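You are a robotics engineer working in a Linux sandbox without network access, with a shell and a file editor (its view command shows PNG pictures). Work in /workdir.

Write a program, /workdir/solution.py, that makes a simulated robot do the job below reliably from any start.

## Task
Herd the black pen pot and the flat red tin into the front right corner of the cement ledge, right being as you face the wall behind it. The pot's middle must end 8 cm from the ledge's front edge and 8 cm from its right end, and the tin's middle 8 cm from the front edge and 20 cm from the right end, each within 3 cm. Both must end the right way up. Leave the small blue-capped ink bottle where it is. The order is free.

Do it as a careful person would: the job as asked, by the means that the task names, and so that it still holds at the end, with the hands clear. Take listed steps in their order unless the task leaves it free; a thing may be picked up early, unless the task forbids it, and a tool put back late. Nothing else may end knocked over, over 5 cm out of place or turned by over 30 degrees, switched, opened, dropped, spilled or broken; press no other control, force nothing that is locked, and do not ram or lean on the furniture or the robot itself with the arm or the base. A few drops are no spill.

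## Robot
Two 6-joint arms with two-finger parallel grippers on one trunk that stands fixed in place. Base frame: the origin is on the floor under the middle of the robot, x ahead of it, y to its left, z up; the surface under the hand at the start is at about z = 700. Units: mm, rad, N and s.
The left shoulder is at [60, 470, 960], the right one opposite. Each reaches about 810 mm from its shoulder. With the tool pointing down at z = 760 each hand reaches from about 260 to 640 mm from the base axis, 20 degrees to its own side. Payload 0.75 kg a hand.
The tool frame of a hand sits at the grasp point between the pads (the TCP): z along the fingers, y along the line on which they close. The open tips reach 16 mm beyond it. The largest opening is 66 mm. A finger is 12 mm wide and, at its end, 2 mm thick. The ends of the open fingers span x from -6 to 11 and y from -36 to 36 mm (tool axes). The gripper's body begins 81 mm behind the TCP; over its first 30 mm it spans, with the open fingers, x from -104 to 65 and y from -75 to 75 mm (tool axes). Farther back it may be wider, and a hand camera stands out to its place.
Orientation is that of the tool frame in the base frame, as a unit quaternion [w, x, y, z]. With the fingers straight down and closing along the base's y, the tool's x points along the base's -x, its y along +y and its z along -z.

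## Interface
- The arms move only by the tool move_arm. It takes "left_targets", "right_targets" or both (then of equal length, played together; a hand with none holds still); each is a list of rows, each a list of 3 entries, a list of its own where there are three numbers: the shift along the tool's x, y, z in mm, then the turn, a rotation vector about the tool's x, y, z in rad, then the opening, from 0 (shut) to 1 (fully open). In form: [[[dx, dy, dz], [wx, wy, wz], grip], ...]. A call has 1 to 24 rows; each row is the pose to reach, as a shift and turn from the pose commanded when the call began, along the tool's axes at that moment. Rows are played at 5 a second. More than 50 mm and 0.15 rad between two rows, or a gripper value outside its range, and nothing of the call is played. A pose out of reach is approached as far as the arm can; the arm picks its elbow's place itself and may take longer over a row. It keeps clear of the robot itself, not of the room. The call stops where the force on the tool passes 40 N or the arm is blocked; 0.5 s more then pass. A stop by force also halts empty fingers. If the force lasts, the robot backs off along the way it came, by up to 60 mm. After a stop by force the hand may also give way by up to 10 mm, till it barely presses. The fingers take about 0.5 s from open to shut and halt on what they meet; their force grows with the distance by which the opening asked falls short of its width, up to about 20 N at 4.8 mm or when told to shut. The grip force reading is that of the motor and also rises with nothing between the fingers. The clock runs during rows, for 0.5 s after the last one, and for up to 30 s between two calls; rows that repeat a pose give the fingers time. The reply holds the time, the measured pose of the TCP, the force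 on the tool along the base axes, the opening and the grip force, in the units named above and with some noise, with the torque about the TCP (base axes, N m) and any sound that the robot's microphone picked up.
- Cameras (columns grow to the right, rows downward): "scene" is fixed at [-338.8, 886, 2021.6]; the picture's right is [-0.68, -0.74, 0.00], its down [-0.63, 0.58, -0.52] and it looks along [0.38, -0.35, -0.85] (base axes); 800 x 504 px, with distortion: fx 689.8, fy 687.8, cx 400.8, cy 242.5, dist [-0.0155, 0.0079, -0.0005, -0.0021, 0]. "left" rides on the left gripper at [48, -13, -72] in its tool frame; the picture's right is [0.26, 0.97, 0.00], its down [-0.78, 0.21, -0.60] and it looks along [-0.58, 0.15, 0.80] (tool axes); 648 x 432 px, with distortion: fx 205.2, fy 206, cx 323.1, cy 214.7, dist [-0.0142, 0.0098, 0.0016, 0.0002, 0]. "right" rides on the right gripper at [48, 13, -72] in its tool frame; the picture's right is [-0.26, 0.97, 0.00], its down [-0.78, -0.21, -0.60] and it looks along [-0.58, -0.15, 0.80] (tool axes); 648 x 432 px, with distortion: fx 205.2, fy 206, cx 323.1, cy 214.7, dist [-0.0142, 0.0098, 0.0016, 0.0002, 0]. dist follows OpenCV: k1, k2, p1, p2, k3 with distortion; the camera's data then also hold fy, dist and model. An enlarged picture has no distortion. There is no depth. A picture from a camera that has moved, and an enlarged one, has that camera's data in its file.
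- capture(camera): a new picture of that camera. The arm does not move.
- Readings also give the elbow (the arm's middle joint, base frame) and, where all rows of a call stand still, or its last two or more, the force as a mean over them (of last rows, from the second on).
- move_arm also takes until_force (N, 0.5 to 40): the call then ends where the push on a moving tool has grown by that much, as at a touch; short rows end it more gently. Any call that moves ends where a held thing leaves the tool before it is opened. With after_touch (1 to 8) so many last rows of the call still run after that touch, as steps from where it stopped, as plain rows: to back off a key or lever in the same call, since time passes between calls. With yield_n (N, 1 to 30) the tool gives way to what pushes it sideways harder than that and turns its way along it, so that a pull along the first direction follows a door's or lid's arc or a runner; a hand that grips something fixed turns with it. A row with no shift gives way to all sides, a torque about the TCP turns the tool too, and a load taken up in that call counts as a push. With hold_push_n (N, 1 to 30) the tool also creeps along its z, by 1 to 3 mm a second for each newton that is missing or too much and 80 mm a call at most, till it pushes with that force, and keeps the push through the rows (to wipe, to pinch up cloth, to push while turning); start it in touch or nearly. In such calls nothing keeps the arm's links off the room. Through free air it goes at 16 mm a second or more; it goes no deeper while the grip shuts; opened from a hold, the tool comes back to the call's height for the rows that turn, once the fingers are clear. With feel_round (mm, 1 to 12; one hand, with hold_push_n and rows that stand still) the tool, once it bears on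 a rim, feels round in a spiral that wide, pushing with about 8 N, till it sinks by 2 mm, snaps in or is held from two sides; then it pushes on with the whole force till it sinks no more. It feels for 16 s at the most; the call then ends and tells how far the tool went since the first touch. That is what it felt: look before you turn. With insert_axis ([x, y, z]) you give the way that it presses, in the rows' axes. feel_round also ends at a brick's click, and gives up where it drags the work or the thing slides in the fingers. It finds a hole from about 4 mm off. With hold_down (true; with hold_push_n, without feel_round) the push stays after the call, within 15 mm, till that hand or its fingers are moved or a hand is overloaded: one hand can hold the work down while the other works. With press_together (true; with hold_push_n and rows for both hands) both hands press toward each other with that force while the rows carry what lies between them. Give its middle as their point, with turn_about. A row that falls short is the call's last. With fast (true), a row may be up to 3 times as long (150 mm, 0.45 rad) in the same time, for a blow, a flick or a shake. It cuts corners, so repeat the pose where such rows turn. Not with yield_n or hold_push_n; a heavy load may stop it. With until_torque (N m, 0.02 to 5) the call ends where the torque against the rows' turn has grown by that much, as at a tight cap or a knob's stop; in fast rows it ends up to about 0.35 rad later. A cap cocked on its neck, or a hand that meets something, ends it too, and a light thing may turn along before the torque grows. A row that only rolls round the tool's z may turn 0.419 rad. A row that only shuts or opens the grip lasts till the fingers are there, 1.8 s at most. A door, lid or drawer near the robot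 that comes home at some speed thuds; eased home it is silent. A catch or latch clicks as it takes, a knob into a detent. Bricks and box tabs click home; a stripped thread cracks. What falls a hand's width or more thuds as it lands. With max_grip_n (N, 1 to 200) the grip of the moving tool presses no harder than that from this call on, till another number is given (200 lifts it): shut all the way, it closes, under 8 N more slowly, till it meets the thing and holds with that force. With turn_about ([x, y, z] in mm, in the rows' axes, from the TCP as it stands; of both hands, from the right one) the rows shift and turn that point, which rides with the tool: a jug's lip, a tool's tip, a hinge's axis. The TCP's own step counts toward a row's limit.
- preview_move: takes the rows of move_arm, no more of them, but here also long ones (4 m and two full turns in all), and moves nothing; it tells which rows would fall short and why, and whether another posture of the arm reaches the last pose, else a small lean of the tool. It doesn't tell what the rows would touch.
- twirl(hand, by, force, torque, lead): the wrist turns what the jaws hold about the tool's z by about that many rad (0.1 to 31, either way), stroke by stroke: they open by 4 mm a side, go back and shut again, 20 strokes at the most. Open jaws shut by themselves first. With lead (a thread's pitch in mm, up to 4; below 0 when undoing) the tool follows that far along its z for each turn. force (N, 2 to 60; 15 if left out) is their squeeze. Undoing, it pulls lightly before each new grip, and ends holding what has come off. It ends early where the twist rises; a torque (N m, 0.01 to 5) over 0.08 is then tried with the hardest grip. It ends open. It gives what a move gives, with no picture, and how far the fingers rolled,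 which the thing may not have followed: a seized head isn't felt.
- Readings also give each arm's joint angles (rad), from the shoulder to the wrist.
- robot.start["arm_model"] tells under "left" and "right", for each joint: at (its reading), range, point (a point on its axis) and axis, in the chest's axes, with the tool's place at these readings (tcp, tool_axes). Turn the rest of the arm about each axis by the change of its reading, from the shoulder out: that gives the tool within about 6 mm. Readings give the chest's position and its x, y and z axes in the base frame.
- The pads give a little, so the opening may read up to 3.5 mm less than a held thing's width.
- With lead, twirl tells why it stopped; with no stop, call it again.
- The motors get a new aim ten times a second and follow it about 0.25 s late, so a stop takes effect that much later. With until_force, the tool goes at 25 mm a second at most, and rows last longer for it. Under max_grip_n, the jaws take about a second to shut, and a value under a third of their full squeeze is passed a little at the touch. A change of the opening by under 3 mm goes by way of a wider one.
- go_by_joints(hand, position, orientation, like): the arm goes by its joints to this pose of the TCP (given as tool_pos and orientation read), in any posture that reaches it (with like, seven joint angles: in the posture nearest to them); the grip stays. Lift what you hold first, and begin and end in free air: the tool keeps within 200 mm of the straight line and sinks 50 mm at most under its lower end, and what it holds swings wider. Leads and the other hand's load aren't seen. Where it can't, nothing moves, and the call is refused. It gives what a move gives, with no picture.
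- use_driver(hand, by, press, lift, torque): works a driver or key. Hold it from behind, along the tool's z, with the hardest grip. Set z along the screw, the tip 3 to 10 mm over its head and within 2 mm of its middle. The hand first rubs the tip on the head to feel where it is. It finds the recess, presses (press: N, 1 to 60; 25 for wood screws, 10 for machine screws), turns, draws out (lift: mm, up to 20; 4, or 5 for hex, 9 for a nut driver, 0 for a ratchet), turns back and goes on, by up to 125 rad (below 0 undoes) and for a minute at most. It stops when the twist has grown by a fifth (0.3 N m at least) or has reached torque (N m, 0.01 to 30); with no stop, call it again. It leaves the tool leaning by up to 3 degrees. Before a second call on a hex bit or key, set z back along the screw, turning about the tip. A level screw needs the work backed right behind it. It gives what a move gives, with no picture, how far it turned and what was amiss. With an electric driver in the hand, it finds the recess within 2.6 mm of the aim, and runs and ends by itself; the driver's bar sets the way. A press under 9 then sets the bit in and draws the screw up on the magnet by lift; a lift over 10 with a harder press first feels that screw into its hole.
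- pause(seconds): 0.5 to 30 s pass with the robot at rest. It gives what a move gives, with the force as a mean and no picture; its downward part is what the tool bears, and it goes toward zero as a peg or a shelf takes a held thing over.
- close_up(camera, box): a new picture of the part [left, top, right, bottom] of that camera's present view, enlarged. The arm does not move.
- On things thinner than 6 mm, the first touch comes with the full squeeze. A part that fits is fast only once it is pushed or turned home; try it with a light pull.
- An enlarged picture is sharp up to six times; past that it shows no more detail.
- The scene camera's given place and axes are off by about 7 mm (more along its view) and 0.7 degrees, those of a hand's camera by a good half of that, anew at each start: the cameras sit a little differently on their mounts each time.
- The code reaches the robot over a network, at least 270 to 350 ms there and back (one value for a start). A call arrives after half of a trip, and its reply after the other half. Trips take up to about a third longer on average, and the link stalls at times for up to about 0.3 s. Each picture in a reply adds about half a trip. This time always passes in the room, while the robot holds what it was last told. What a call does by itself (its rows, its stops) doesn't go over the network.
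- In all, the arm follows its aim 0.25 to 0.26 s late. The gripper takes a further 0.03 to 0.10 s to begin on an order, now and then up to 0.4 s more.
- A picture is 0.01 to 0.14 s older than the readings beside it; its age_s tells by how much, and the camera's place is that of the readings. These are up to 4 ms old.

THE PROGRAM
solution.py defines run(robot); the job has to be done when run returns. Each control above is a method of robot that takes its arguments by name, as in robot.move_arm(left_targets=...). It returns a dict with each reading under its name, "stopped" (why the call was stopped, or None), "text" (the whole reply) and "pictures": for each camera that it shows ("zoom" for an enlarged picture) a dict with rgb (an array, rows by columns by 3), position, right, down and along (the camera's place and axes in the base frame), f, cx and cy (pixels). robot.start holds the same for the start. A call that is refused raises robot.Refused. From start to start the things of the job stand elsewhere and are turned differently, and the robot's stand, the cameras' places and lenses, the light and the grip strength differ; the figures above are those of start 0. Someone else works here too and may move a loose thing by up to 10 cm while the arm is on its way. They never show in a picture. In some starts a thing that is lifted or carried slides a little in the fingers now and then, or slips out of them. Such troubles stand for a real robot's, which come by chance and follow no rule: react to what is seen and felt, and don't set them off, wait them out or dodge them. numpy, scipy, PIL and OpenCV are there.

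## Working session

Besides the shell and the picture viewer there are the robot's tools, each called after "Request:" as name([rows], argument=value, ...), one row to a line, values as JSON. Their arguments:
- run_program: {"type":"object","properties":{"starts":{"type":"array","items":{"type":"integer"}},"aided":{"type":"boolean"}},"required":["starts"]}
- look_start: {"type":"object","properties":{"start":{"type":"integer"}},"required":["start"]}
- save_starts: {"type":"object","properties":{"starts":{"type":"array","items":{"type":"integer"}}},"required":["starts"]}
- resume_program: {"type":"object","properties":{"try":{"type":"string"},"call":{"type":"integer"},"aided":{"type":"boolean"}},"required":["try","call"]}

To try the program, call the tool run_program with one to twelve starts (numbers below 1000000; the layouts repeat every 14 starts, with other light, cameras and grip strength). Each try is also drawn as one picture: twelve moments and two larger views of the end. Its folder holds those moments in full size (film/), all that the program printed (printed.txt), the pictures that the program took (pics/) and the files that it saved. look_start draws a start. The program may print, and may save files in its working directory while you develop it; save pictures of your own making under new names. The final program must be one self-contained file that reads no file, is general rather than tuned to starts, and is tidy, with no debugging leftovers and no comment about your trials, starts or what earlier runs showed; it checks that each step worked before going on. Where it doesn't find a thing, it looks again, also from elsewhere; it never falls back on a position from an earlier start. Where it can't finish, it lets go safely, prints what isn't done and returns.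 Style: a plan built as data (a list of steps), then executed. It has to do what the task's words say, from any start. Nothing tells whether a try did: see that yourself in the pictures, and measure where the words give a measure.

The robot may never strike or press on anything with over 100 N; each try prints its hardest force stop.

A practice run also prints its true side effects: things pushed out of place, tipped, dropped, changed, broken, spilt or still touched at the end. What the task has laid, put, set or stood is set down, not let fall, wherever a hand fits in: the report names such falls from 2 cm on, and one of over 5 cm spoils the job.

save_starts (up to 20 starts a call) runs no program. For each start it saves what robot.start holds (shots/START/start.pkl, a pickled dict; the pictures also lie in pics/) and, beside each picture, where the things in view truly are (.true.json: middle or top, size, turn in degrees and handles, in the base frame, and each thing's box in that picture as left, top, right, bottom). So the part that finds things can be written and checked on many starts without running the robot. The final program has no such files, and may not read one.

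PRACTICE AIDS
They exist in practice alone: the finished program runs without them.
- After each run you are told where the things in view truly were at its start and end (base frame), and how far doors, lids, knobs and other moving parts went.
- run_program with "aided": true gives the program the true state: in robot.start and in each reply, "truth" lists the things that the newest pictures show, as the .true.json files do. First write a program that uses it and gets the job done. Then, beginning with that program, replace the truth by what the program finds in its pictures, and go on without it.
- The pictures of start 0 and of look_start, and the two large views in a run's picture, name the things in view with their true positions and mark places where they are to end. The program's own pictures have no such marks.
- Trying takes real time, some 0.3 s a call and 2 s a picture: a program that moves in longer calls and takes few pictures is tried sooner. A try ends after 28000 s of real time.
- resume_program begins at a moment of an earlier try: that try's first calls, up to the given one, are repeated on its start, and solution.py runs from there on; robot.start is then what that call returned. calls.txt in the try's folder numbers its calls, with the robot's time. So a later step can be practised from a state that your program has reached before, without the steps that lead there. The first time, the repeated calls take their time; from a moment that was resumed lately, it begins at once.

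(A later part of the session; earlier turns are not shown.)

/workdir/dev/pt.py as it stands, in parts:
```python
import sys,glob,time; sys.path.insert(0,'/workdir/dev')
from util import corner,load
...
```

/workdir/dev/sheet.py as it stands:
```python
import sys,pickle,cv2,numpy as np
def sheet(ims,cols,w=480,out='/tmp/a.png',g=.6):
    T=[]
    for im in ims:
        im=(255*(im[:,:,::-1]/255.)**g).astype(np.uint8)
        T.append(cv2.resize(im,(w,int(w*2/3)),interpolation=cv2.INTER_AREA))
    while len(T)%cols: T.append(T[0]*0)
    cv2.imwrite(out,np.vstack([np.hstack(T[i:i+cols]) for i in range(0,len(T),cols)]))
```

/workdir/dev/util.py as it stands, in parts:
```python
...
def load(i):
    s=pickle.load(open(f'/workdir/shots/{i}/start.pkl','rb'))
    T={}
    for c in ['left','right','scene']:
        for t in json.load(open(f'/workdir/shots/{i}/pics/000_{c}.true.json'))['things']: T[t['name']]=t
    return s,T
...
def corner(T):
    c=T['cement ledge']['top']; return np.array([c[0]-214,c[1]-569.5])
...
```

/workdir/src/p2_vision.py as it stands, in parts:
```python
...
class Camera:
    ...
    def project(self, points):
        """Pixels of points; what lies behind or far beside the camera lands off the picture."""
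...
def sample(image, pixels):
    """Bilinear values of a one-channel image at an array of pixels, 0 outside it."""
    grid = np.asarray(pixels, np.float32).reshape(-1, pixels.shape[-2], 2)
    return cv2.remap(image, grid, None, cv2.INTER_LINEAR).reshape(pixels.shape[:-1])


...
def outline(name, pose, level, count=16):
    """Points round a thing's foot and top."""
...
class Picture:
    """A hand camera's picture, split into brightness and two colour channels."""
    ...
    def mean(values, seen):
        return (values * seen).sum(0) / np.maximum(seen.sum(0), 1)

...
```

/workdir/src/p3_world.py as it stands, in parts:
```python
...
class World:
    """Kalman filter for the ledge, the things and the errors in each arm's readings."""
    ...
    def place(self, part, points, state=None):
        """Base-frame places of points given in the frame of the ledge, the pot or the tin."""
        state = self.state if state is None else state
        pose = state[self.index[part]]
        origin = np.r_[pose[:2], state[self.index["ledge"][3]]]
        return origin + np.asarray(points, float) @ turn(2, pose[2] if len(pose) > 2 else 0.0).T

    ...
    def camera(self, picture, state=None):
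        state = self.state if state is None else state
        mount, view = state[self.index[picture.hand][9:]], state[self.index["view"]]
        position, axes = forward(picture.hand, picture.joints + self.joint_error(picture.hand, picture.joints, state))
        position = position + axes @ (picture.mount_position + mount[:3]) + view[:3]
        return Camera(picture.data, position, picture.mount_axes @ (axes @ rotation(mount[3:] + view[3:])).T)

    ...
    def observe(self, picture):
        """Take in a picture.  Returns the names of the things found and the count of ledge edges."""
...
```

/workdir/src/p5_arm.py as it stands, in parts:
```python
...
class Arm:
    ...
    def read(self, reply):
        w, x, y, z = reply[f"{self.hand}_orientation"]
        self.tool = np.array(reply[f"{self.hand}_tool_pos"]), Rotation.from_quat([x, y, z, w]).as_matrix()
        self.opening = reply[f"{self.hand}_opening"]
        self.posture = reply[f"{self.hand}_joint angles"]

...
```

Request:
run_program(starts=[14,15,16,17,18,19,20], aided=true)

```text
start 14: the program ran to its end; ended at 162 s after 72 calls; force stops 0; side effects: none; picture: runs/013_start14/film.png
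truly, at the start (base frame, mm): pot for spent markers middle [357.0, 99.0, 749.0], turned 174.0 degrees; cement ledge top [444.0, 419.0, 700.0], turned -90.0 degrees; magnet tin middle [326.0, 326.0, 717.0], turned 79.0 degrees; magnet tin lid middle [326.0, 327.0, 740.0], turned to -0.0 degrees (shut 0.0, open 105.0); refill pot cap middle [530.0, 403.0, 752.0], turned -90.0 degrees; ink refill pot middle [530.0, 403.0, 728.0], turned -90.0 degrees
truly, at the end (base frame, mm): pot for spent markers middle [304.0, -65.0, 749.0], turned 151.0 degrees; cement ledge top [444.0, 419.0, 700.0], turned -90.0 degrees; magnet tin middle [315.0, 56.0, 717.0], turned 75.0 degrees; magnet tin lid middle [315.0, 58.0, 740.0], turned to -0.0 degrees (shut 0.0, open 105.0); refill pot cap middle [530.0, 403.0, 752.0], turned -90.0 degrees; ink refill pot middle [530.0, 403.0, 728.0], turned -90.0 degrees
truly, parts that move: magnet tin lid turns from 0 (shut) to 105 (open) degrees: -0 at the start, -0 to -0 on the way, -0 at the end
Done: the pot is 70 mm from the front edge and 82 mm from the right end.
Done: the tin is 82 mm from the front edge and 203 mm from the right end.
clock 161.6 calls 72

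start 15: the program ran to its end; ended at 96 s after 43 calls; force stops 0; side effects: none; picture: runs/013_start15/film.png
truly, at the start (base frame, mm): pot for spent markers middle [380.0, -94.0, 749.0], turned -115.0 degrees; cement ledge top [444.0, 319.0, 700.0], turned -90.0 degrees; magnet tin middle [410.0, 151.0, 717.0], turned 115.0 degrees; magnet tin lid middle [410.0, 152.0, 740.0], turned to -0.0 degrees (shut 0.0, open 105.0); refill pot cap middle [568.0, 170.0, 752.0], turned -90.0 degrees; ink refill pot middle [568.0, 170.0, 728.0], turned -90.0 degrees
truly, at the end (base frame, mm): pot for spent markers middle [309.0, -167.0, 749.0], turned -118.0 degrees; cement ledge top [444.0, 319.0, 700.0], turned -90.0 degrees; magnet tin middle [305.0, -45.0, 717.0], turned 79.0 degrees; magnet tin lid middle [305.0, -44.0, 740.0], turned to -0.0 degrees (shut 0.0, open 105.0); water cooler bottle middle [490.0, 700.0, 942.0], turned -90.0 degrees; refill pot cap middle [568.0, 170.0, 752.0], turned -90.0 degrees; ink refill pot middle [568.0, 170.0, 728.0], turned -90.0 degrees
truly, parts that move: magnet tin lid turns from 0 (shut) to 105 (open) degrees: -0 at the start, -0 to -0 on the way, -0 at the end
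Done: the pot is 79 mm from the front edge and 81 mm from the right end.
Done: the tin is 73 mm from the front edge and 203 mm from the right end.
clock 95.0 calls 43

start 16: the program ran to its end; ended at 105 s after 51 calls; force stops 0; side effects: none; picture: runs/013_start16/film.png
truly, at the start (base frame, mm): pot for spent markers middle [516.0, -58.0, 749.0], turned -45.0 degrees; cement ledge top [444.0, 369.0, 700.0], turned -90.0 degrees; magnet tin middle [421.0, 102.0, 717.0], turned 55.0 degrees; refill pot cap middle [530.0, 189.0, 752.0], turned -90.0 degrees; magnet tin lid middle [422.0, 103.0, 740.0], turned to -0.0 degrees (shut 0.0, open 105.0); ink refill pot middle [530.0, 189.0, 728.0], turned -90.0 degrees
truly, at the end (base frame, mm): pot for spent markers middle [323.0, -109.0, 749.0], turned -52.0 degrees; cement ledge top [444.0, 369.0, 700.0], turned -90.0 degrees; magnet tin middle [319.0, 9.0, 717.0], turned 40.0 degrees; magnet tin lid middle [320.0, 9.0, 740.0], turned to -0.0 degrees (shut 0.0, open 105.0); refill pot cap middle [530.0, 189.0, 752.0], turned -90.0 degrees; water cooler bottle middle [490.0, 750.0, 942.0], turned -90.0 degrees; ink refill pot middle [530.0, 189.0, 728.0], turned -90.0 degrees
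truly, parts that move: magnet tin lid turns from 0 (shut) to 105 (open) degrees: -0 at the start, -0 to -0 on the way, -0 at the end
Done: the pot is 91 mm from the front edge and 88 mm from the right end.
Done: the tin is 88 mm from the front edge and 207 mm from the right end.
clock 104.9 calls 51

start 17: the program ran to its end; ended at 175 s after 79 calls; force stops 0; side effects: none; picture: runs/013_start17/film.png
truly, at the start (base frame, mm): pot for spent markers middle [594.0, -80.0, 749.0], turned -65.0 degrees; cement ledge top [444.0, 419.0, 700.0], turned -90.0 degrees; magnet tin middle [424.0, 87.0, 717.0], turned -57.0 degrees; magnet tin lid middle [425.0, 86.0, 740.0], turned to -0.0 degrees (shut 0.0, open 105.0); refill pot cap middle [530.0, 171.0, 752.0], turned -90.0 degrees; ink refill pot middle [530.0, 171.0, 728.0], turned -90.0 degrees
truly, at the end (base frame, mm): pot for spent markers middle [309.0, -69.0, 749.0], turned -51.0 degrees; cement ledge top [444.0, 419.0, 700.0], turned -90.0 degrees; magnet tin middle [316.0, 53.0, 717.0], turned -61.0 degrees; magnet tin lid middle [317.0, 52.0, 740.0], turned to -0.0 degrees (shut 0.0, open 105.0); refill pot cap middle [530.0, 171.0, 752.0], turned -90.0 degrees; ink refill pot middle [530.0, 171.0, 728.0], turned -90.0 degrees; water cooler bottle middle [490.0, 800.0, 942.0], turned -90.0 degrees
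truly, parts that move: magnet tin lid turns from 0 (shut) to 105 (open) degrees: -0 at the start, -0 to -0 on the way, -0 at the end
Done: the pot is 79 mm from the front edge and 80 mm from the right end.
Done: the tin is 85 mm from the front edge and 203 mm from the right end.
clock 174.3 calls 79

start 18: the program ran to its end; ended at 109 s after 50 calls; force stops 0; side effects: none; picture: runs/013_start18/film.png
truly, at the start (base frame, mm): pot for spent markers middle [449.0, -60.0, 749.0], turned 87.0 degrees; cement ledge top [494.0, 419.0, 700.0], turned -90.0 degrees; magnet tin middle [427.0, 224.0, 717.0], turned 79.0 degrees; magnet tin lid middle [427.0, 225.0, 740.0], turned to -0.0 degrees (shut 0.0, open 105.0); refill pot cap middle [525.0, 270.0, 752.0], turned -90.0 degrees; ink refill pot middle [525.0, 270.0, 728.0], turned -90.0 degrees
truly, at the end (base frame, mm): pot for spent markers middle [361.0, -69.0, 749.0], turned 86.0 degrees; cement ledge top [494.0, 419.0, 700.0], turned -90.0 degrees; magnet tin middle [355.0, 63.0, 717.0], turned 87.0 degrees; magnet tin lid middle [355.0, 64.0, 740.0], turned to -0.0 degrees (shut 0.0, open 105.0); refill pot cap middle [525.0, 270.0, 752.0], turned -90.0 degrees; ink refill pot middle [525.0, 270.0, 728.0], turned -90.0 degrees
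truly, parts that move: magnet tin lid turns from 0 (shut) to 105 (open) degrees: -0 at the start, -0 to -0 on the way, -0 at the end
Done: the pot is 81 mm from the front edge and 80 mm from the right end.
Done: the tin is 75 mm from the front edge and 213 mm from the right end.
clock 108.3 calls 50

start 19: the program ran to its end; ended at 128 s after 64 calls; force stops 0; side effects: none; picture: runs/013_start19/film.png
truly, at the start (base frame, mm): pot for spent markers middle [577.0, 146.0, 749.0], turned 2.0 degrees; cement ledge top [444.0, 419.0, 700.0], turned -90.0 degrees; magnet tin middle [425.0, 198.0, 717.0], turned 49.0 degrees; magnet tin lid middle [426.0, 199.0, 740.0], turned to -0.0 degrees (shut 0.0, open 105.0); refill pot cap middle [584.0, 270.0, 752.0], turned -90.0 degrees; ink refill pot middle [584.0, 270.0, 728.0], turned -90.0 degrees
truly, at the end (base frame, mm): pot for spent markers middle [314.0, -64.0, 749.0], turned -7.0 degrees; cement ledge top [444.0, 419.0, 700.0], turned -90.0 degrees; magnet tin middle [313.0, 57.0, 717.0], turned 63.0 degrees; magnet tin lid middle [314.0, 58.0, 740.0], turned to -0.0 degrees (shut 0.0, open 105.0); refill pot cap middle [584.0, 270.0, 752.0], turned -90.0 degrees; ink refill pot middle [584.0, 270.0, 728.0], turned -90.0 degrees; water cooler bottle middle [490.0, 800.0, 942.0], turned -90.0 degrees
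truly, parts that move: magnet tin lid turns from 0 (shut) to 105 (open) degrees: -0 at the start, -0 to -0 on the way, -0 at the end
Done: the pot is 83 mm from the front edge and 85 mm from the right end.
Done: the tin is 81 mm from the front edge and 206 mm from the right end.
clock 127.5 calls 64

start 20: the program ran to its end; ended at 132 s after 64 calls; force stops 0; side effects: none; picture: runs/013_start20/film.png
truly, at the start (base frame, mm): pot for spent markers middle [545.0, 183.0, 749.0], turned 172.0 degrees; cement ledge top [494.0, 369.0, 700.0], turned -90.0 degrees; magnet tin middle [371.0, 209.0, 717.0], turned -101.0 degrees; magnet tin lid middle [371.0, 208.0, 740.0], turned to -0.0 degrees (shut 0.0, open 105.0); refill pot cap middle [580.0, 293.0, 752.0], turned -90.0 degrees; ink refill pot middle [580.0, 293.0, 728.0], turned -90.0 degrees
truly, at the end (base frame, mm): pot for spent markers middle [367.0, -117.0, 749.0], turned -174.0 degrees; cement ledge top [494.0, 369.0, 700.0], turned -90.0 degrees; magnet tin middle [358.0, 4.0, 717.0], turned -98.0 degrees; magnet tin lid middle [358.0, 3.0, 740.0], turned to -0.0 degrees (shut 0.0, open 105.0); refill pot cap middle [580.0, 293.0, 752.0], turned -90.0 degrees; ink refill pot middle [580.0, 293.0, 728.0], turned -90.0 degrees; water cooler bottle middle [540.0, 750.0, 942.0], turned -90.0 degrees
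truly, parts that move: magnet tin lid turns from 0 (shut) to 105 (open) degrees: -0 at the start, -0 to -0 on the way, -0 at the end
Done: the pot is 89 mm from the front edge and 83 mm from the right end.
Done: the tin is 79 mm from the front edge and 207 mm from the right end.
clock 130.9 calls 64
```

Request:
run_program(starts=[21,22,23,24,25,26,27], aided=true)

```text
start 21: the program ran to its end; ended at 177 s after 84 calls; force stops 0; side effects: none; picture: runs/014_start21/film.png
truly, at the start (base frame, mm): pot for spent markers middle [516.0, 248.0, 749.0], turned 139.0 degrees; cement ledge top [444.0, 419.0, 700.0], turned -90.0 degrees; magnet tin middle [396.0, 369.0, 717.0], turned 163.0 degrees; magnet tin lid middle [395.0, 369.0, 740.0], turned to -0.0 degrees (shut 0.0, open 105.0); refill pot cap middle [530.0, 433.0, 752.0], turned -90.0 degrees; ink refill pot middle [530.0, 433.0, 728.0], turned -90.0 degrees; water cooler bottle middle [490.0, 800.0, 942.0], turned -90.0 degrees
truly, at the end (base frame, mm): pot for spent markers middle [310.0, -67.0, 749.0], turned 141.0 degrees; cement ledge top [444.0, 419.0, 700.0], turned -90.0 degrees; magnet tin middle [310.0, 53.0, 717.0], turned 164.0 degrees; magnet tin lid middle [309.0, 53.0, 740.0], turned to -0.0 degrees (shut 0.0, open 105.0); refill pot cap middle [530.0, 433.0, 752.0], turned -90.0 degrees; ink refill pot middle [530.0, 433.0, 728.0], turned -90.0 degrees; water cooler bottle middle [490.0, 800.0, 942.0], turned -90.0 degrees
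truly, parts that move: magnet tin lid turns from 0 (shut) to 105 (open) degrees: -0 at the start, -0 to -0 on the way, -0 at the end
Done: the pot is 80 mm from the front edge and 82 mm from the right end.
Done: the tin is 80 mm from the front edge and 204 mm from the right end.
clock 175.8 calls 84

start 22: the program ran to its end; ended at 129 s after 62 calls; force stops 0; side effects: none; picture: runs/014_start22/film.png
truly, at the start (base frame, mm): pot for spent markers middle [477.0, -89.0, 749.0], turned 62.0 degrees; cement ledge top [444.0, 369.0, 700.0], turned -90.0 degrees; magnet tin middle [485.0, 196.0, 717.0], turned -158.0 degrees; magnet tin lid middle [484.0, 195.0, 740.0], turned to -0.0 degrees (shut 0.0, open 105.0); refill pot cap middle [608.0, 220.0, 752.0], turned -90.0 degrees; ink refill pot middle [608.0, 220.0, 728.0], turned -90.0 degrees
truly, at the end (base frame, mm): pot for spent markers middle [319.0, -109.0, 749.0], turned 50.0 degrees; cement ledge top [444.0, 369.0, 700.0], turned -90.0 degrees; magnet tin middle [317.0, 9.0, 717.0], turned -142.0 degrees; magnet tin lid middle [316.0, 8.0, 740.0], turned to -0.0 degrees (shut 0.0, open 105.0); water cooler bottle middle [490.0, 750.0, 942.0], turned -90.0 degrees; refill pot cap middle [608.0, 220.0, 752.0], turned -90.0 degrees
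truly, parts that move: magnet tin lid turns from 0 (shut) to 105 (open) degrees: -0 at the start, -0 to -0 on the way, -0 at the end
Done: the pot is 88 mm from the front edge and 90 mm from the right end.
Done: the tin is 86 mm from the front edge and 208 mm from the right end.
clock 128.6 calls 62

start 23: the program ran to its end; ended at 94 s after 44 calls; force stops 0; side effects: none; picture: runs/014_start23/film.png
truly, at the start (base frame, mm): pot for spent markers middle [367.0, -40.0, 749.0], turned -82.0 degrees; cement ledge top [444.0, 369.0, 700.0], turned -90.0 degrees; magnet tin middle [283.0, 146.0, 717.0], turned -31.0 degrees; refill pot cap middle [423.0, 220.0, 752.0], turned -90.0 degrees; magnet tin lid middle [284.0, 145.0, 740.0], turned to -0.0 degrees (shut 0.0, open 105.0); ink refill pot middle [423.0, 220.0, 728.0], turned -90.0 degrees
truly, at the end (base frame, mm): pot for spent markers middle [319.0, -111.0, 749.0], turned -75.0 degrees; cement ledge top [444.0, 369.0, 700.0], turned -90.0 degrees; magnet tin middle [301.0, 3.0, 717.0], turned -43.0 degrees; magnet tin lid middle [302.0, 2.0, 740.0], turned to -0.0 degrees (shut 0.0, open 105.0); refill pot cap middle [423.0, 220.0, 752.0], turned -90.0 degrees; ink refill pot middle [423.0, 220.0, 728.0], turned -90.0 degrees; water cooler bottle middle [490.0, 750.0, 942.0], turned -90.0 degrees
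truly, parts that move: magnet tin lid turns from 0 (shut) to 105 (open) degrees: -0 at the start, -0 to -0 on the way, -0 at the end
Done: the pot is 89 mm from the front edge and 88 mm from the right end.
Done: the tin is 69 mm from the front edge and 203 mm from the right end.
clock 93.7 calls 44

start 24: the program ran to its end; ended at 157 s after 72 calls; force stops 0; side effects: none; picture: runs/014_start24/film.png
truly, at the start (base frame, mm): pot for spent markers middle [419.0, -52.0, 749.0], turned -56.0 degrees; cement ledge top [444.0, 319.0, 700.0], turned -90.0 degrees; magnet tin middle [377.0, 209.0, 717.0], turned -175.0 degrees; magnet tin lid middle [376.0, 209.0, 740.0], turned to -0.0 degrees (shut 0.0, open 105.0); refill pot cap middle [530.0, 263.0, 752.0], turned -90.0 degrees; ink refill pot middle [530.0, 263.0, 728.0], turned -90.0 degrees
truly, at the end (base frame, mm): pot for spent markers middle [305.0, -170.0, 749.0], turned -72.0 degrees; cement ledge top [444.0, 319.0, 700.0], turned -90.0 degrees; magnet tin middle [307.0, -49.0, 717.0], turned -138.0 degrees; magnet tin lid middle [306.0, -49.0, 740.0], turned to -0.0 degrees (shut 0.0, open 105.0); water cooler bottle middle [490.0, 700.0, 942.0], turned -90.0 degrees; refill pot cap middle [530.0, 263.0, 752.0], turned -90.0 degrees; ink refill pot middle [530.0, 263.0, 728.0], turned -90.0 degrees
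truly, parts that move: magnet tin lid turns from 0 (shut) to 105 (open) degrees: -0 at the start, -0 to -0 on the way, -0 at the end
Done: the pot is 75 mm from the front edge and 78 mm from the right end.
Done: the tin is 77 mm from the front edge and 202 mm from the right end.
clock 156.8 calls 72

start 25: the program ran to its end; ended at 97 s after 45 calls; force stops 0; side effects: none; picture: runs/014_start25/film.png
truly, at the start (base frame, mm): pot for spent markers middle [396.0, -126.0, 749.0], turned 111.0 degrees; cement ledge top [444.0, 369.0, 700.0], turned -90.0 degrees; magnet tin middle [317.0, 154.0, 717.0], turned -135.0 degrees; refill pot cap middle [417.0, 220.0, 752.0], turned -90.0 degrees; magnet tin lid middle [316.0, 153.0, 740.0], turned to -0.0 degrees (shut 0.0, open 105.0); ink refill pot middle [417.0, 220.0, 728.0], turned -90.0 degrees
truly, at the end (base frame, mm): pot for spent markers middle [315.0, -119.0, 749.0], turned 108.0 degrees; cement ledge top [444.0, 369.0, 700.0], turned -90.0 degrees; magnet tin middle [312.0, 4.0, 717.0], turned -119.0 degrees; magnet tin lid middle [311.0, 3.0, 740.0], turned to -0.0 degrees (shut 0.0, open 105.0); refill pot cap middle [417.0, 220.0, 752.0], turned -90.0 degrees; ink refill pot middle [417.0, 220.0, 728.0], turned -90.0 degrees; water cooler bottle middle [490.0, 750.0, 942.0], turned -90.0 degrees
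truly, parts that move: magnet tin lid turns from 0 (shut) to 105 (open) degrees: -0 at the start, -0 to -0 on the way, -0 at the end
Done: the pot is 84 mm from the front edge and 79 mm from the right end.
Done: the tin is 80 mm from the front edge and 203 mm from the right end.
clock 95.9 calls 45

start 26: the program ran to its end; ended at 206 s after 93 calls; force stops 0; side effects: none; picture: runs/014_start26/film.png
truly, at the start (base frame, mm): pot for spent markers middle [600.0, 148.0, 749.0], turned 15.0 degrees; cement ledge top [494.0, 320.0, 700.0], turned -90.0 degrees; magnet tin middle [375.0, 201.0, 717.0], turned -38.0 degrees; refill pot cap middle [580.0, 282.0, 752.0], turned -90.0 degrees; magnet tin lid middle [376.0, 200.0, 740.0], turned to -0.0 degrees (shut 0.0, open 105.0); ink refill pot middle [580.0, 282.0, 728.0], turned -90.0 degrees
truly, at the end (base frame, mm): pot for spent markers middle [369.0, -169.0, 749.0], turned 9.0 degrees; cement ledge top [494.0, 320.0, 700.0], turned -90.0 degrees; magnet tin middle [348.0, -47.0, 717.0], turned -54.0 degrees; magnet tin lid middle [349.0, -48.0, 740.0], turned to -0.0 degrees (shut 0.0, open 105.0); water cooler bottle middle [540.0, 700.0, 942.0], turned -90.0 degrees; refill pot cap middle [580.0, 282.0, 752.0], turned -90.0 degrees; ink refill pot middle [580.0, 282.0, 728.0], turned -90.0 degrees
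truly, parts that move: magnet tin lid turns from 0 (shut) to 105 (open) degrees: -0 at the start, -0 to -0 on the way, -0 at the end
Done: the pot is 90 mm from the front edge and 80 mm from the right end.
Done: the tin is 68 mm from the front edge and 204 mm from the right end.
clock 205.5 calls 93

start 27: the program ran to its end; ended at 98 s after 46 calls; force stops 0; side effects: none; picture: runs/014_start27/film.png
truly, at the start (base frame, mm): pot for spent markers middle [471.0, -196.0, 749.0], turned -36.0 degrees; cement ledge top [494.0, 320.0, 700.0], turned -90.0 degrees; magnet tin middle [465.0, -41.0, 717.0], turned 46.0 degrees; magnet tin lid middle [466.0, -40.0, 740.0], turned to -0.0 degrees (shut 0.0, open 105.0); refill pot cap middle [580.0, 14.0, 752.0], turned -90.0 degrees; ink refill pot middle [580.0, 14.0, 728.0], turned -90.0 degrees
truly, at the end (base frame, mm): pot for spent markers middle [362.0, -167.0, 749.0], turned -36.0 degrees; cement ledge top [494.0, 320.0, 700.0], turned -90.0 degrees; magnet tin middle [360.0, -46.0, 717.0], turned 51.0 degrees; magnet tin lid middle [361.0, -45.0, 740.0], turned to -0.0 degrees (shut 0.0, open 105.0); refill pot cap middle [580.0, 14.0, 752.0], turned -90.0 degrees; ink refill pot middle [580.0, 14.0, 728.0], turned -90.0 degrees; water cooler bottle middle [540.0, 700.0, 942.0], turned -90.0 degrees
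truly, parts that move: magnet tin lid turns from 0 (shut) to 105 (open) degrees: -0 at the start, -0 to -0 on the way, -0 at the end
Done: the pot is 82 mm from the front edge and 80 mm from the right end.
Done: the tin is 80 mm from the front edge and 202 mm from the right end.
clock 96.8 calls 46
```

```bash
cd /workdir; for s in 15 17 19; do echo == $s; grep -v confirm runs/013_start$s/log.txt | cut -c1-150; done
```

```text
== 15
    9 #5 look 0 r 3 ledge [-9.  2.] -0.3 701  pot [153. 153.]e[ 3. -3.]
   14 #7 look 1 r 3 ledge [-6. -3.] -0.4 701  ink [340. 421.]e[2. 0.] pot [152. 154.]e[ 2. -2.] tin [182. 404.]e[2. 2.]1
   14 #7 plan 0.0s ['pot', 'tin'] pr tl tl
   20 #11 PUSH pot r d225 L103 o46 a0 s0 tw-0 h53 c32 to [80. 80.]
   24 #12    -> True track [ 1. -1.  2.] F [11. 12. -6.]
   31 #16 look 4 r 3 ledge [-6. -2.] -0.5 701  pot [81. 82.]e[ 2. -1.] tin [182. 405.]e[2. 3.]0
   38 #19 look 5 l 3 ledge [-6. -0.] -0.4 700  ink [340. 412.]e[ 2. -8.] tin [182. 394.]e[ 2. -8.]-0
   43 #21 look 6 l 3 ledge [-5. -1.] -0.4 701  ink [339. 421.]e[1. 0.] tin [181. 402.]e[1. 0.]-0
   43 #21 plan 0.0s ['tin'] tl tl
   55 #26 PUSH tin l d240 L125 o46 a20 s-0 tw-0 h15 c3 to [119. 293.]
   60 #27    -> True track [ 0.  1. -1.] F [-10.  12.   6.]
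   67 #31 look 9 l 3 ledge [-3.  0.] -0.7 701  ink [340. 419.]e[ 2. -2.] tin [ 98. 297.]e[-1. -4.]-1
   67 #31 plan 0.0s ['tin'] tl
   75 #35 PUSH tin l d259 L98 o46 a10 s-0 tw-0 h14 c3 to [ 80. 200.]
   80 #36    -> True track [ 0.  1. -2.] F [-11.  17.   6.]
   87 #40 look 12 l 3 ledge [-2. -1.] -0.7 701  ink [339. 420.]e[ 1. -1.] tin [ 73. 204.]e[-2. -1.]-1
   95 #43 look 13 r 3 ledge [-2. -1.] -0.7 701  ink [339. 419.]e[ 1. -2.] pot [79. 81.]e[ 0. -3.] tin [ 73. 203.]e[-2. -2.]-0
== 17
    8 #5 look 0 r 3 ledge [8. 3.] 0.2 699  pot [363.  66.]e[-1. -4.]
   13 #7 look 1 r 3 ledge [ 9. -0.] 0.2 699  ink [299. 322.]e[-1.  0.] tin [193. 240.]e[-1.  3.]-1
   13 #7 plan 1.7s ['pot', 'tin'] pr pl pr pr tl tl
   26 #12 PUSH pot r d105 L125 o46 a30 s-30 tw-4 h62 c101 to [330. 191.]
   31 #13    -> True track [ 1. -2. -2.] F [-17. -14.   6.]
   37 #17 look 4 r 3 ledge [ 7. -2.] 0.1 699  pot [328. 195.]e[ 1. -1.] tin [193. 236.]e[-1. -1.]1
   45 #20 look 5 l 3 ledge [ 6. -1.] 0.2 699  ink [298. 318.]e[-2. -3.] pot [326. 193.]e[-1. -3.] tin [193. 234.]e[-1. -4.]0
   50 #22 look 6 l 3 ledge [ 6. -1.] 0.1 699  ink [299. 319.]e[-1. -2.] tin [193. 234.]e[-1. -3.]1
   50 #22 plan 0.4s ['pot', 'tin'] pl pl pr tl tl
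   58 #26 PUSH pot l d225 L125 o46 a-10 s20 tw22 h46 c135 to [236. 106.]
   64 #27    -> True track [ 1.  0. -2.] F [-20.  26.   4.]
   70 #31 look 9 l 3 ledge [ 4. -3.] 0.3 698  ink [300. 321.]e[-0. -0.] pot [247. 109.]e[-1. -3.] tin [192. 235.]e[-2. -3.]-1
   70 #31 plan 0.1s ['pot', 'tin'] pr pr tl tl
   78 #34 look 10 r 3 ledge [ 4. -3.] 0.3 698  ink [300. 321.]e[ 0. -0.] pot [250. 111.]e[ 2. -1.] tin [194. 238.]e[-0.  1.]1
   78 #34 plan 0.1s ['pot', 'tin'] pr pr tl tl
   85 #38 PUSH pot r d180 L125 o46 a-10 s-20 tw-22 h46 c98 to [125. 112.]
   90 #39    -> True track [ 0. -2.  2.] F [13. 12. -8.]
   96 #43 look 13 r 3 ledge [ 4. -3.] 0.3 698  ink [300. 322.]e[0. 0.] pot [122. 109.]e[ 1. -2.] tin [193. 238.]e[-1.  1.]0
   96 #43 plan 0.1s ['pot', 'tin'] pr tl tl
  101 #44   follow r True err [-1. -0. -5.] at [405.  -6. 843.] 
  104 #47 PUSH pot r d215 L51 o46 a0 s-10 tw-0 h55 c65 to [80. 80.]
  107 #48    -> True track [-0. -0.  0.] F [13. 15. -8.]
  114 #52 look 16 r 3 ledge [ 5. -2.] 0.3 698  ink [300. 319.]e[-0. -2.] tin [195. 236.]e[ 1. -2.]0
  118 #54 look 17 r 3 ledge [ 5. -2.] 0.3 698  ink [300. 320.]e[ 0. -1.] pot [79. 80.]e[-0. -2.] tin [194. 238.]e[0. 0.]-0
  129 #58 look 18 l 3 ledge [ 5. -2.] 0.3 698  ink [301. 323.]e[1. 1.] pot [76. 80.]e[-3. -2.] tin [194. 237.]e[ 0. -0.]-1
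  129 #58 plan 0.1s ['tin'] tl tl
  138 #62 PUSH tin l d165 L40 o46 a-20 s0 tw-0 h12 c33 to [156. 248.]
  142 #63    -> True track [1. 0. 3.] F [ 15. -16. -10.]
  149 #67 look 21 l 3 ledge [ 4. -2.] 0.3 698  ink [300. 320.]e[ 0. -1.] tin [157. 242.]e[-2. -3.]0
  149 #67 plan 0.0s ['tin'] tl
  156 #71 PUSH tin l d209 L88 o46 a10 s10 tw-2 h15 c8 to [ 80. 200.]
  160 #72    -> True track [2. 1. 0.] F [ 14. -13.  -9.]
  166 #76 look 24 l 3 ledge [ 4. -2.] 0.3 698  ink [300. 321.]e[-0. -0.] tin [ 82. 202.]e[-4. -1.]0
  174 #79 look 25 r 3 ledge [ 5. -2.] 0.3 698  pot [79. 80.]e[ 0. -2.] tin [ 85. 203.]e[-1. -1.]0
== 19
    7 #5 look 0 r 3 ledge [-4.  7.] -0.2 700 
   11 #7 look 1 r 2 ledge [1. 6.] -0.3 700  ink [355. 421.]e[1. 0.] pot [348. 292.]e[ 1. -4.] tin [196. 347.]e[ 1. -2.]-1
   15 #9 look 2 r 3 ledge [1. 6.] -0.3 700  ink [356. 425.]e[2. 4.]
   15 #9 plan 0.1s ['pot', 'tin'] pl pl pl tl tl
   23 #12 look 3 l 3 ledge [5. 6.] -0.4 700  pot [349. 293.]e[ 2. -3.]
   27 #14 look 4 l 3 ledge [7. 4.] -0.4 700  ink [353. 417.]e[-1. -4.] pot [346. 291.]e[-1. -5.] tin [195. 345.]e[-0. -4.]-1
   27 #14 plan 0.0s ['pot', 'tin'] pl pl pl tl tl
   36 #18 PUSH pot l d240 L125 o46 a-10 s20 tw22 h47 c123 to [284. 183.]
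   41 #19    -> True track [-0.  2. -1.] F [-18.  18.   5.]
   47 #23 look 7 l 3 ledge [4. 2.] -0.4 699  ink [355. 421.]e[1. 0.] pot [289. 192.]e[ 1. -1.]
   47 #23 plan 0.0s ['pot', 'tin'] pl pl tl tl
   53 #27 PUSH pot l d225 L125 o46 a20 s20 tw13 h59 c55 to [201. 103.]
   58 #28    -> True track [1. 0. 3.] F [ 21. -18.  -7.]
   64 #32 look 10 l 3 ledge [4. 2.] -0.4 699  ink [355. 422.]e[1. 1.] pot [204. 106.]e[-0. -2.]
   64 #32 plan 0.0s ['pot', 'tin'] pl tl tl
   70 #36 PUSH pot l d192 L126 o46 a-10 s20 tw22 h47 c94 to [80. 80.]
   75 #37    -> True track [2. 1. 3.] F [ 13. -21.  -8.]
   81 #41 look 13 l 3 ledge [4. 1.] -0.4 699  ink [355. 420.]e[ 1. -0.] tin [197. 347.]e[ 2. -1.]-0
   84 #43 look 14 l 3 ledge [4. 1.] -0.4 699  ink [355. 421.]e[1. 1.] pot [84. 85.]e[ 0. -1.] tin [197. 349.]e[2. 0.]-1
   84 #43 plan 0.0s ['tin'] tl tl
   91 #47 PUSH tin l d225 L125 o46 a20 s0 tw-0 h13 c3 to [109. 260.]
   96 #48    -> True track [2. 0. 2.] F [15. -9. -9.]
  103 #52 look 17 l 3 ledge [4. 1.] -0.5 699  ink [355. 418.]e[ 1. -2.] tin [110. 259.]e[-2. -3.]-1
  103 #52 plan 0.0s ['tin'] tl
  109 #56 PUSH tin l d242 L67 o46 a20 s0 tw-0 h13 c3 to [ 80. 200.]
  113 #57    -> True track [-1.  3. -1.] F [-9. 11.  6.]
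  120 #61 look 20 l 3 ledge [4. 1.] -0.5 699  ink [355. 422.]e[1. 1.] pot [85. 86.]e[ 1. -0.] tin [ 80. 207.]e[-3. -0.]1
  128 #64 look 21 r 3 ledge [5. 1.] -0.4 699  pot [83. 85.]e[-1. -2.] tin [ 81. 206.]e[-2. -1.]0
```

```bash
cd /workdir
cat > dev/ds.py <<'E'
import sys,glob,time,pickle,re; sys.path.insert(0,'/workdir/dev')
from util import corner
from sheet import sheet
exec(''.join(open(f).read() for f in sorted(glob.glob('/workdir/src/p[1-6]_*.py'))))
np.set_printoptions(suppress=True,linewidth=200)
NM={'pot':'pot for spent markers','tin':'magnet tin','ink':'ink refill pot'}
def data(pat):
    for f in sorted(glob.glob(f'/workdir/runs/{pat}/D.pkl')):
        try: D=pickle.load(open(f,'rb'))
        except Exception as e: continue
        for i,d in enumerate(D):
            d['id']=f.split('/')[-2][4:].replace('start','')+':%d'%i; d['next']=D[i+1]['world'] if i+1<len(D) else None
            yield d
def mk(d):
    w=World(); import copy; w.__dict__.update(copy.deepcopy(d['world']))
    return w,Picture(d['h'],d['pic'],d['tool'],d['opening'])
def true_pose(w,d,n):
    T=d['truth']; t=T[NM[n]]; p=w.place('ledge',[*(np.array(t['centre'][:2])-corner(T)),0])[:2]
    return np.r_[p,np.radians(t['yaw'])] if n=='tin' else p
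def draw(w,p,poses,text=''):
    im=(255*(p.data['rgb']/255.)**.6); im[p.free<.5]*=[.7,.7,1]; im=im.astype(np.uint8).copy()
    c=w.camera(p)
    for n,pose in poses.items():
        for u in c.project(outline(n,pose,w.level)): cv2.circle(im,np.int32(u),2,(0,255,0),-1)
    cv2.putText(im,text,(5,425),0,.9,(255,255,0),2)
    return im
E
cat > /tmp/t.py <<'E'
exec(open('/workdir/dev/ds.py').read())
ims=[];n=0;tot=0
for d in data('01[34]_*'):
    if d['tag']!='look': 
        w,p=mk(d); e=true_pose(w,d,d['thing'])[:2]-w.things[d['thing']][:2]
        if np.linalg.norm(e)>9: print('moved',d['id'],d['thing'],e.round(0))
        continue
    w,p=mk(d); found,ne=w.observe(p)
    for name in ('pot','tin'):
        if NM[name] not in d['truth']: continue
        t=true_pose(w,d,name); vis=(sample(p.free,w.camera(p).project(outline(name,t,w.level)))>.99).mean()
        if name in found:
            e=np.linalg.norm(w.things[name][:2]-t[:2])
            if e>7: print('err',d['id'],name,round(e),round(vis,2),ne)
        elif vis>.85:
            print('miss',d['id'],name,round(vis,2),np.linalg.norm(w.camera(p).position[:2]-t[:2]).round()); ims.append(draw(w,p,{name:t},d['id']))
print(len(ims)); sheet(ims[:20],4,480,g=1)
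E
python3 /tmp/t.py
```

```text
err 14:3 pot 9 0.91 3
err 14:3 tin 18 0.5 3
err 14:4 pot 7 1.0 3
moved 14:5 pot [60. 40.]
moved 14:6 pot [53. 58.]
err 15:5 tin 8 0.5 3
err 16:6 pot 8 0.78 3
err 16:6 tin 8 1.0 3
miss 17:16 pot 1.0 91.0
err 18:1 tin 7 0.5 3
miss 19:13 pot 1.0 107.0
miss 20:3 pot 0.91 316.0
err 20:5 pot 8 1.0 3
moved 21:7 pot [78. 59.]
moved 21:8 pot [71. 53.]
err 22:8 tin 12 0.5 3
err 22:9 tin 9 1.0 3
err 22:16 tin 8 1.0 3
err 23:5 tin 8 0.5 3
err 23:6 tin 10 0.5 3
miss 23:10 pot 0.94 198.0
err 24:2 pot 13 0.75 3
miss 24:12 pot 1.0 113.0
miss 24:13 pot 1.0 101.0
err 26:4 pot 8 1.0 2
moved 26:7 pot [21. 70.]
moved 26:8 pot [21. 70.]
err 26:19 tin 7 0.75 3
err 27:0 tin 13 1.0 2
err 27:9 tin 19 1.0 1
6
```

View /tmp/a.png

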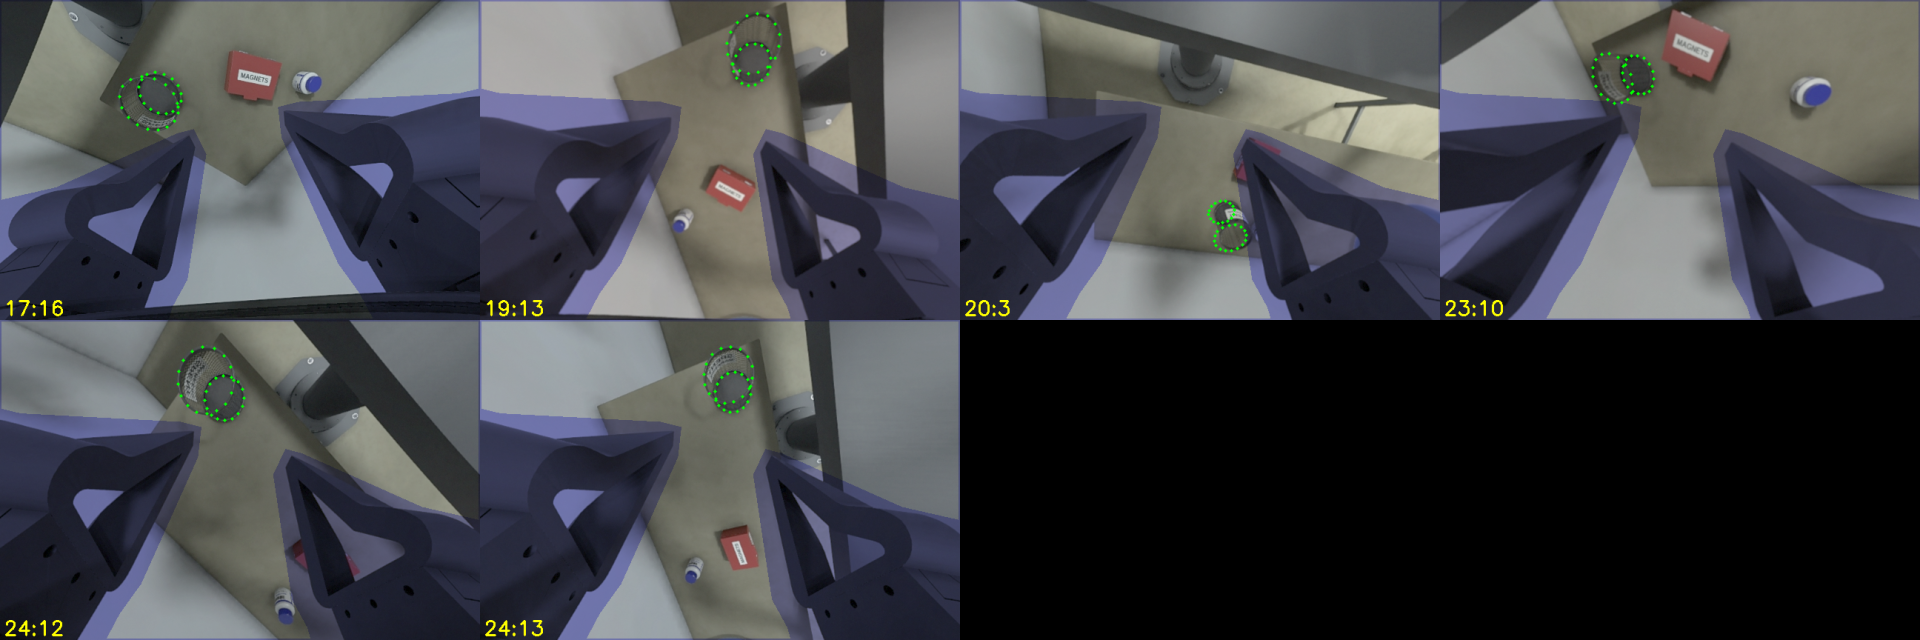

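```bash
cd /workdir
cat > /tmp/t.py <<'E'
exec(open('/workdir/dev/ds.py').read())
ims=[]
for d in data('01[34]_*'):
    if d['tag']=='look' or d['thing']!='pot': continue
    w,p=mk(d); ims.append(draw(w,p,{'pot':w.things['pot']},d['id']))
print(len(ims)); pickle.dump(ims,open('/tmp/ims.pkl','wb')); sheet(ims[:2]+ims[8:30],4,480,g=1)
E
python3 /tmp/t.py
```

```text
66
```

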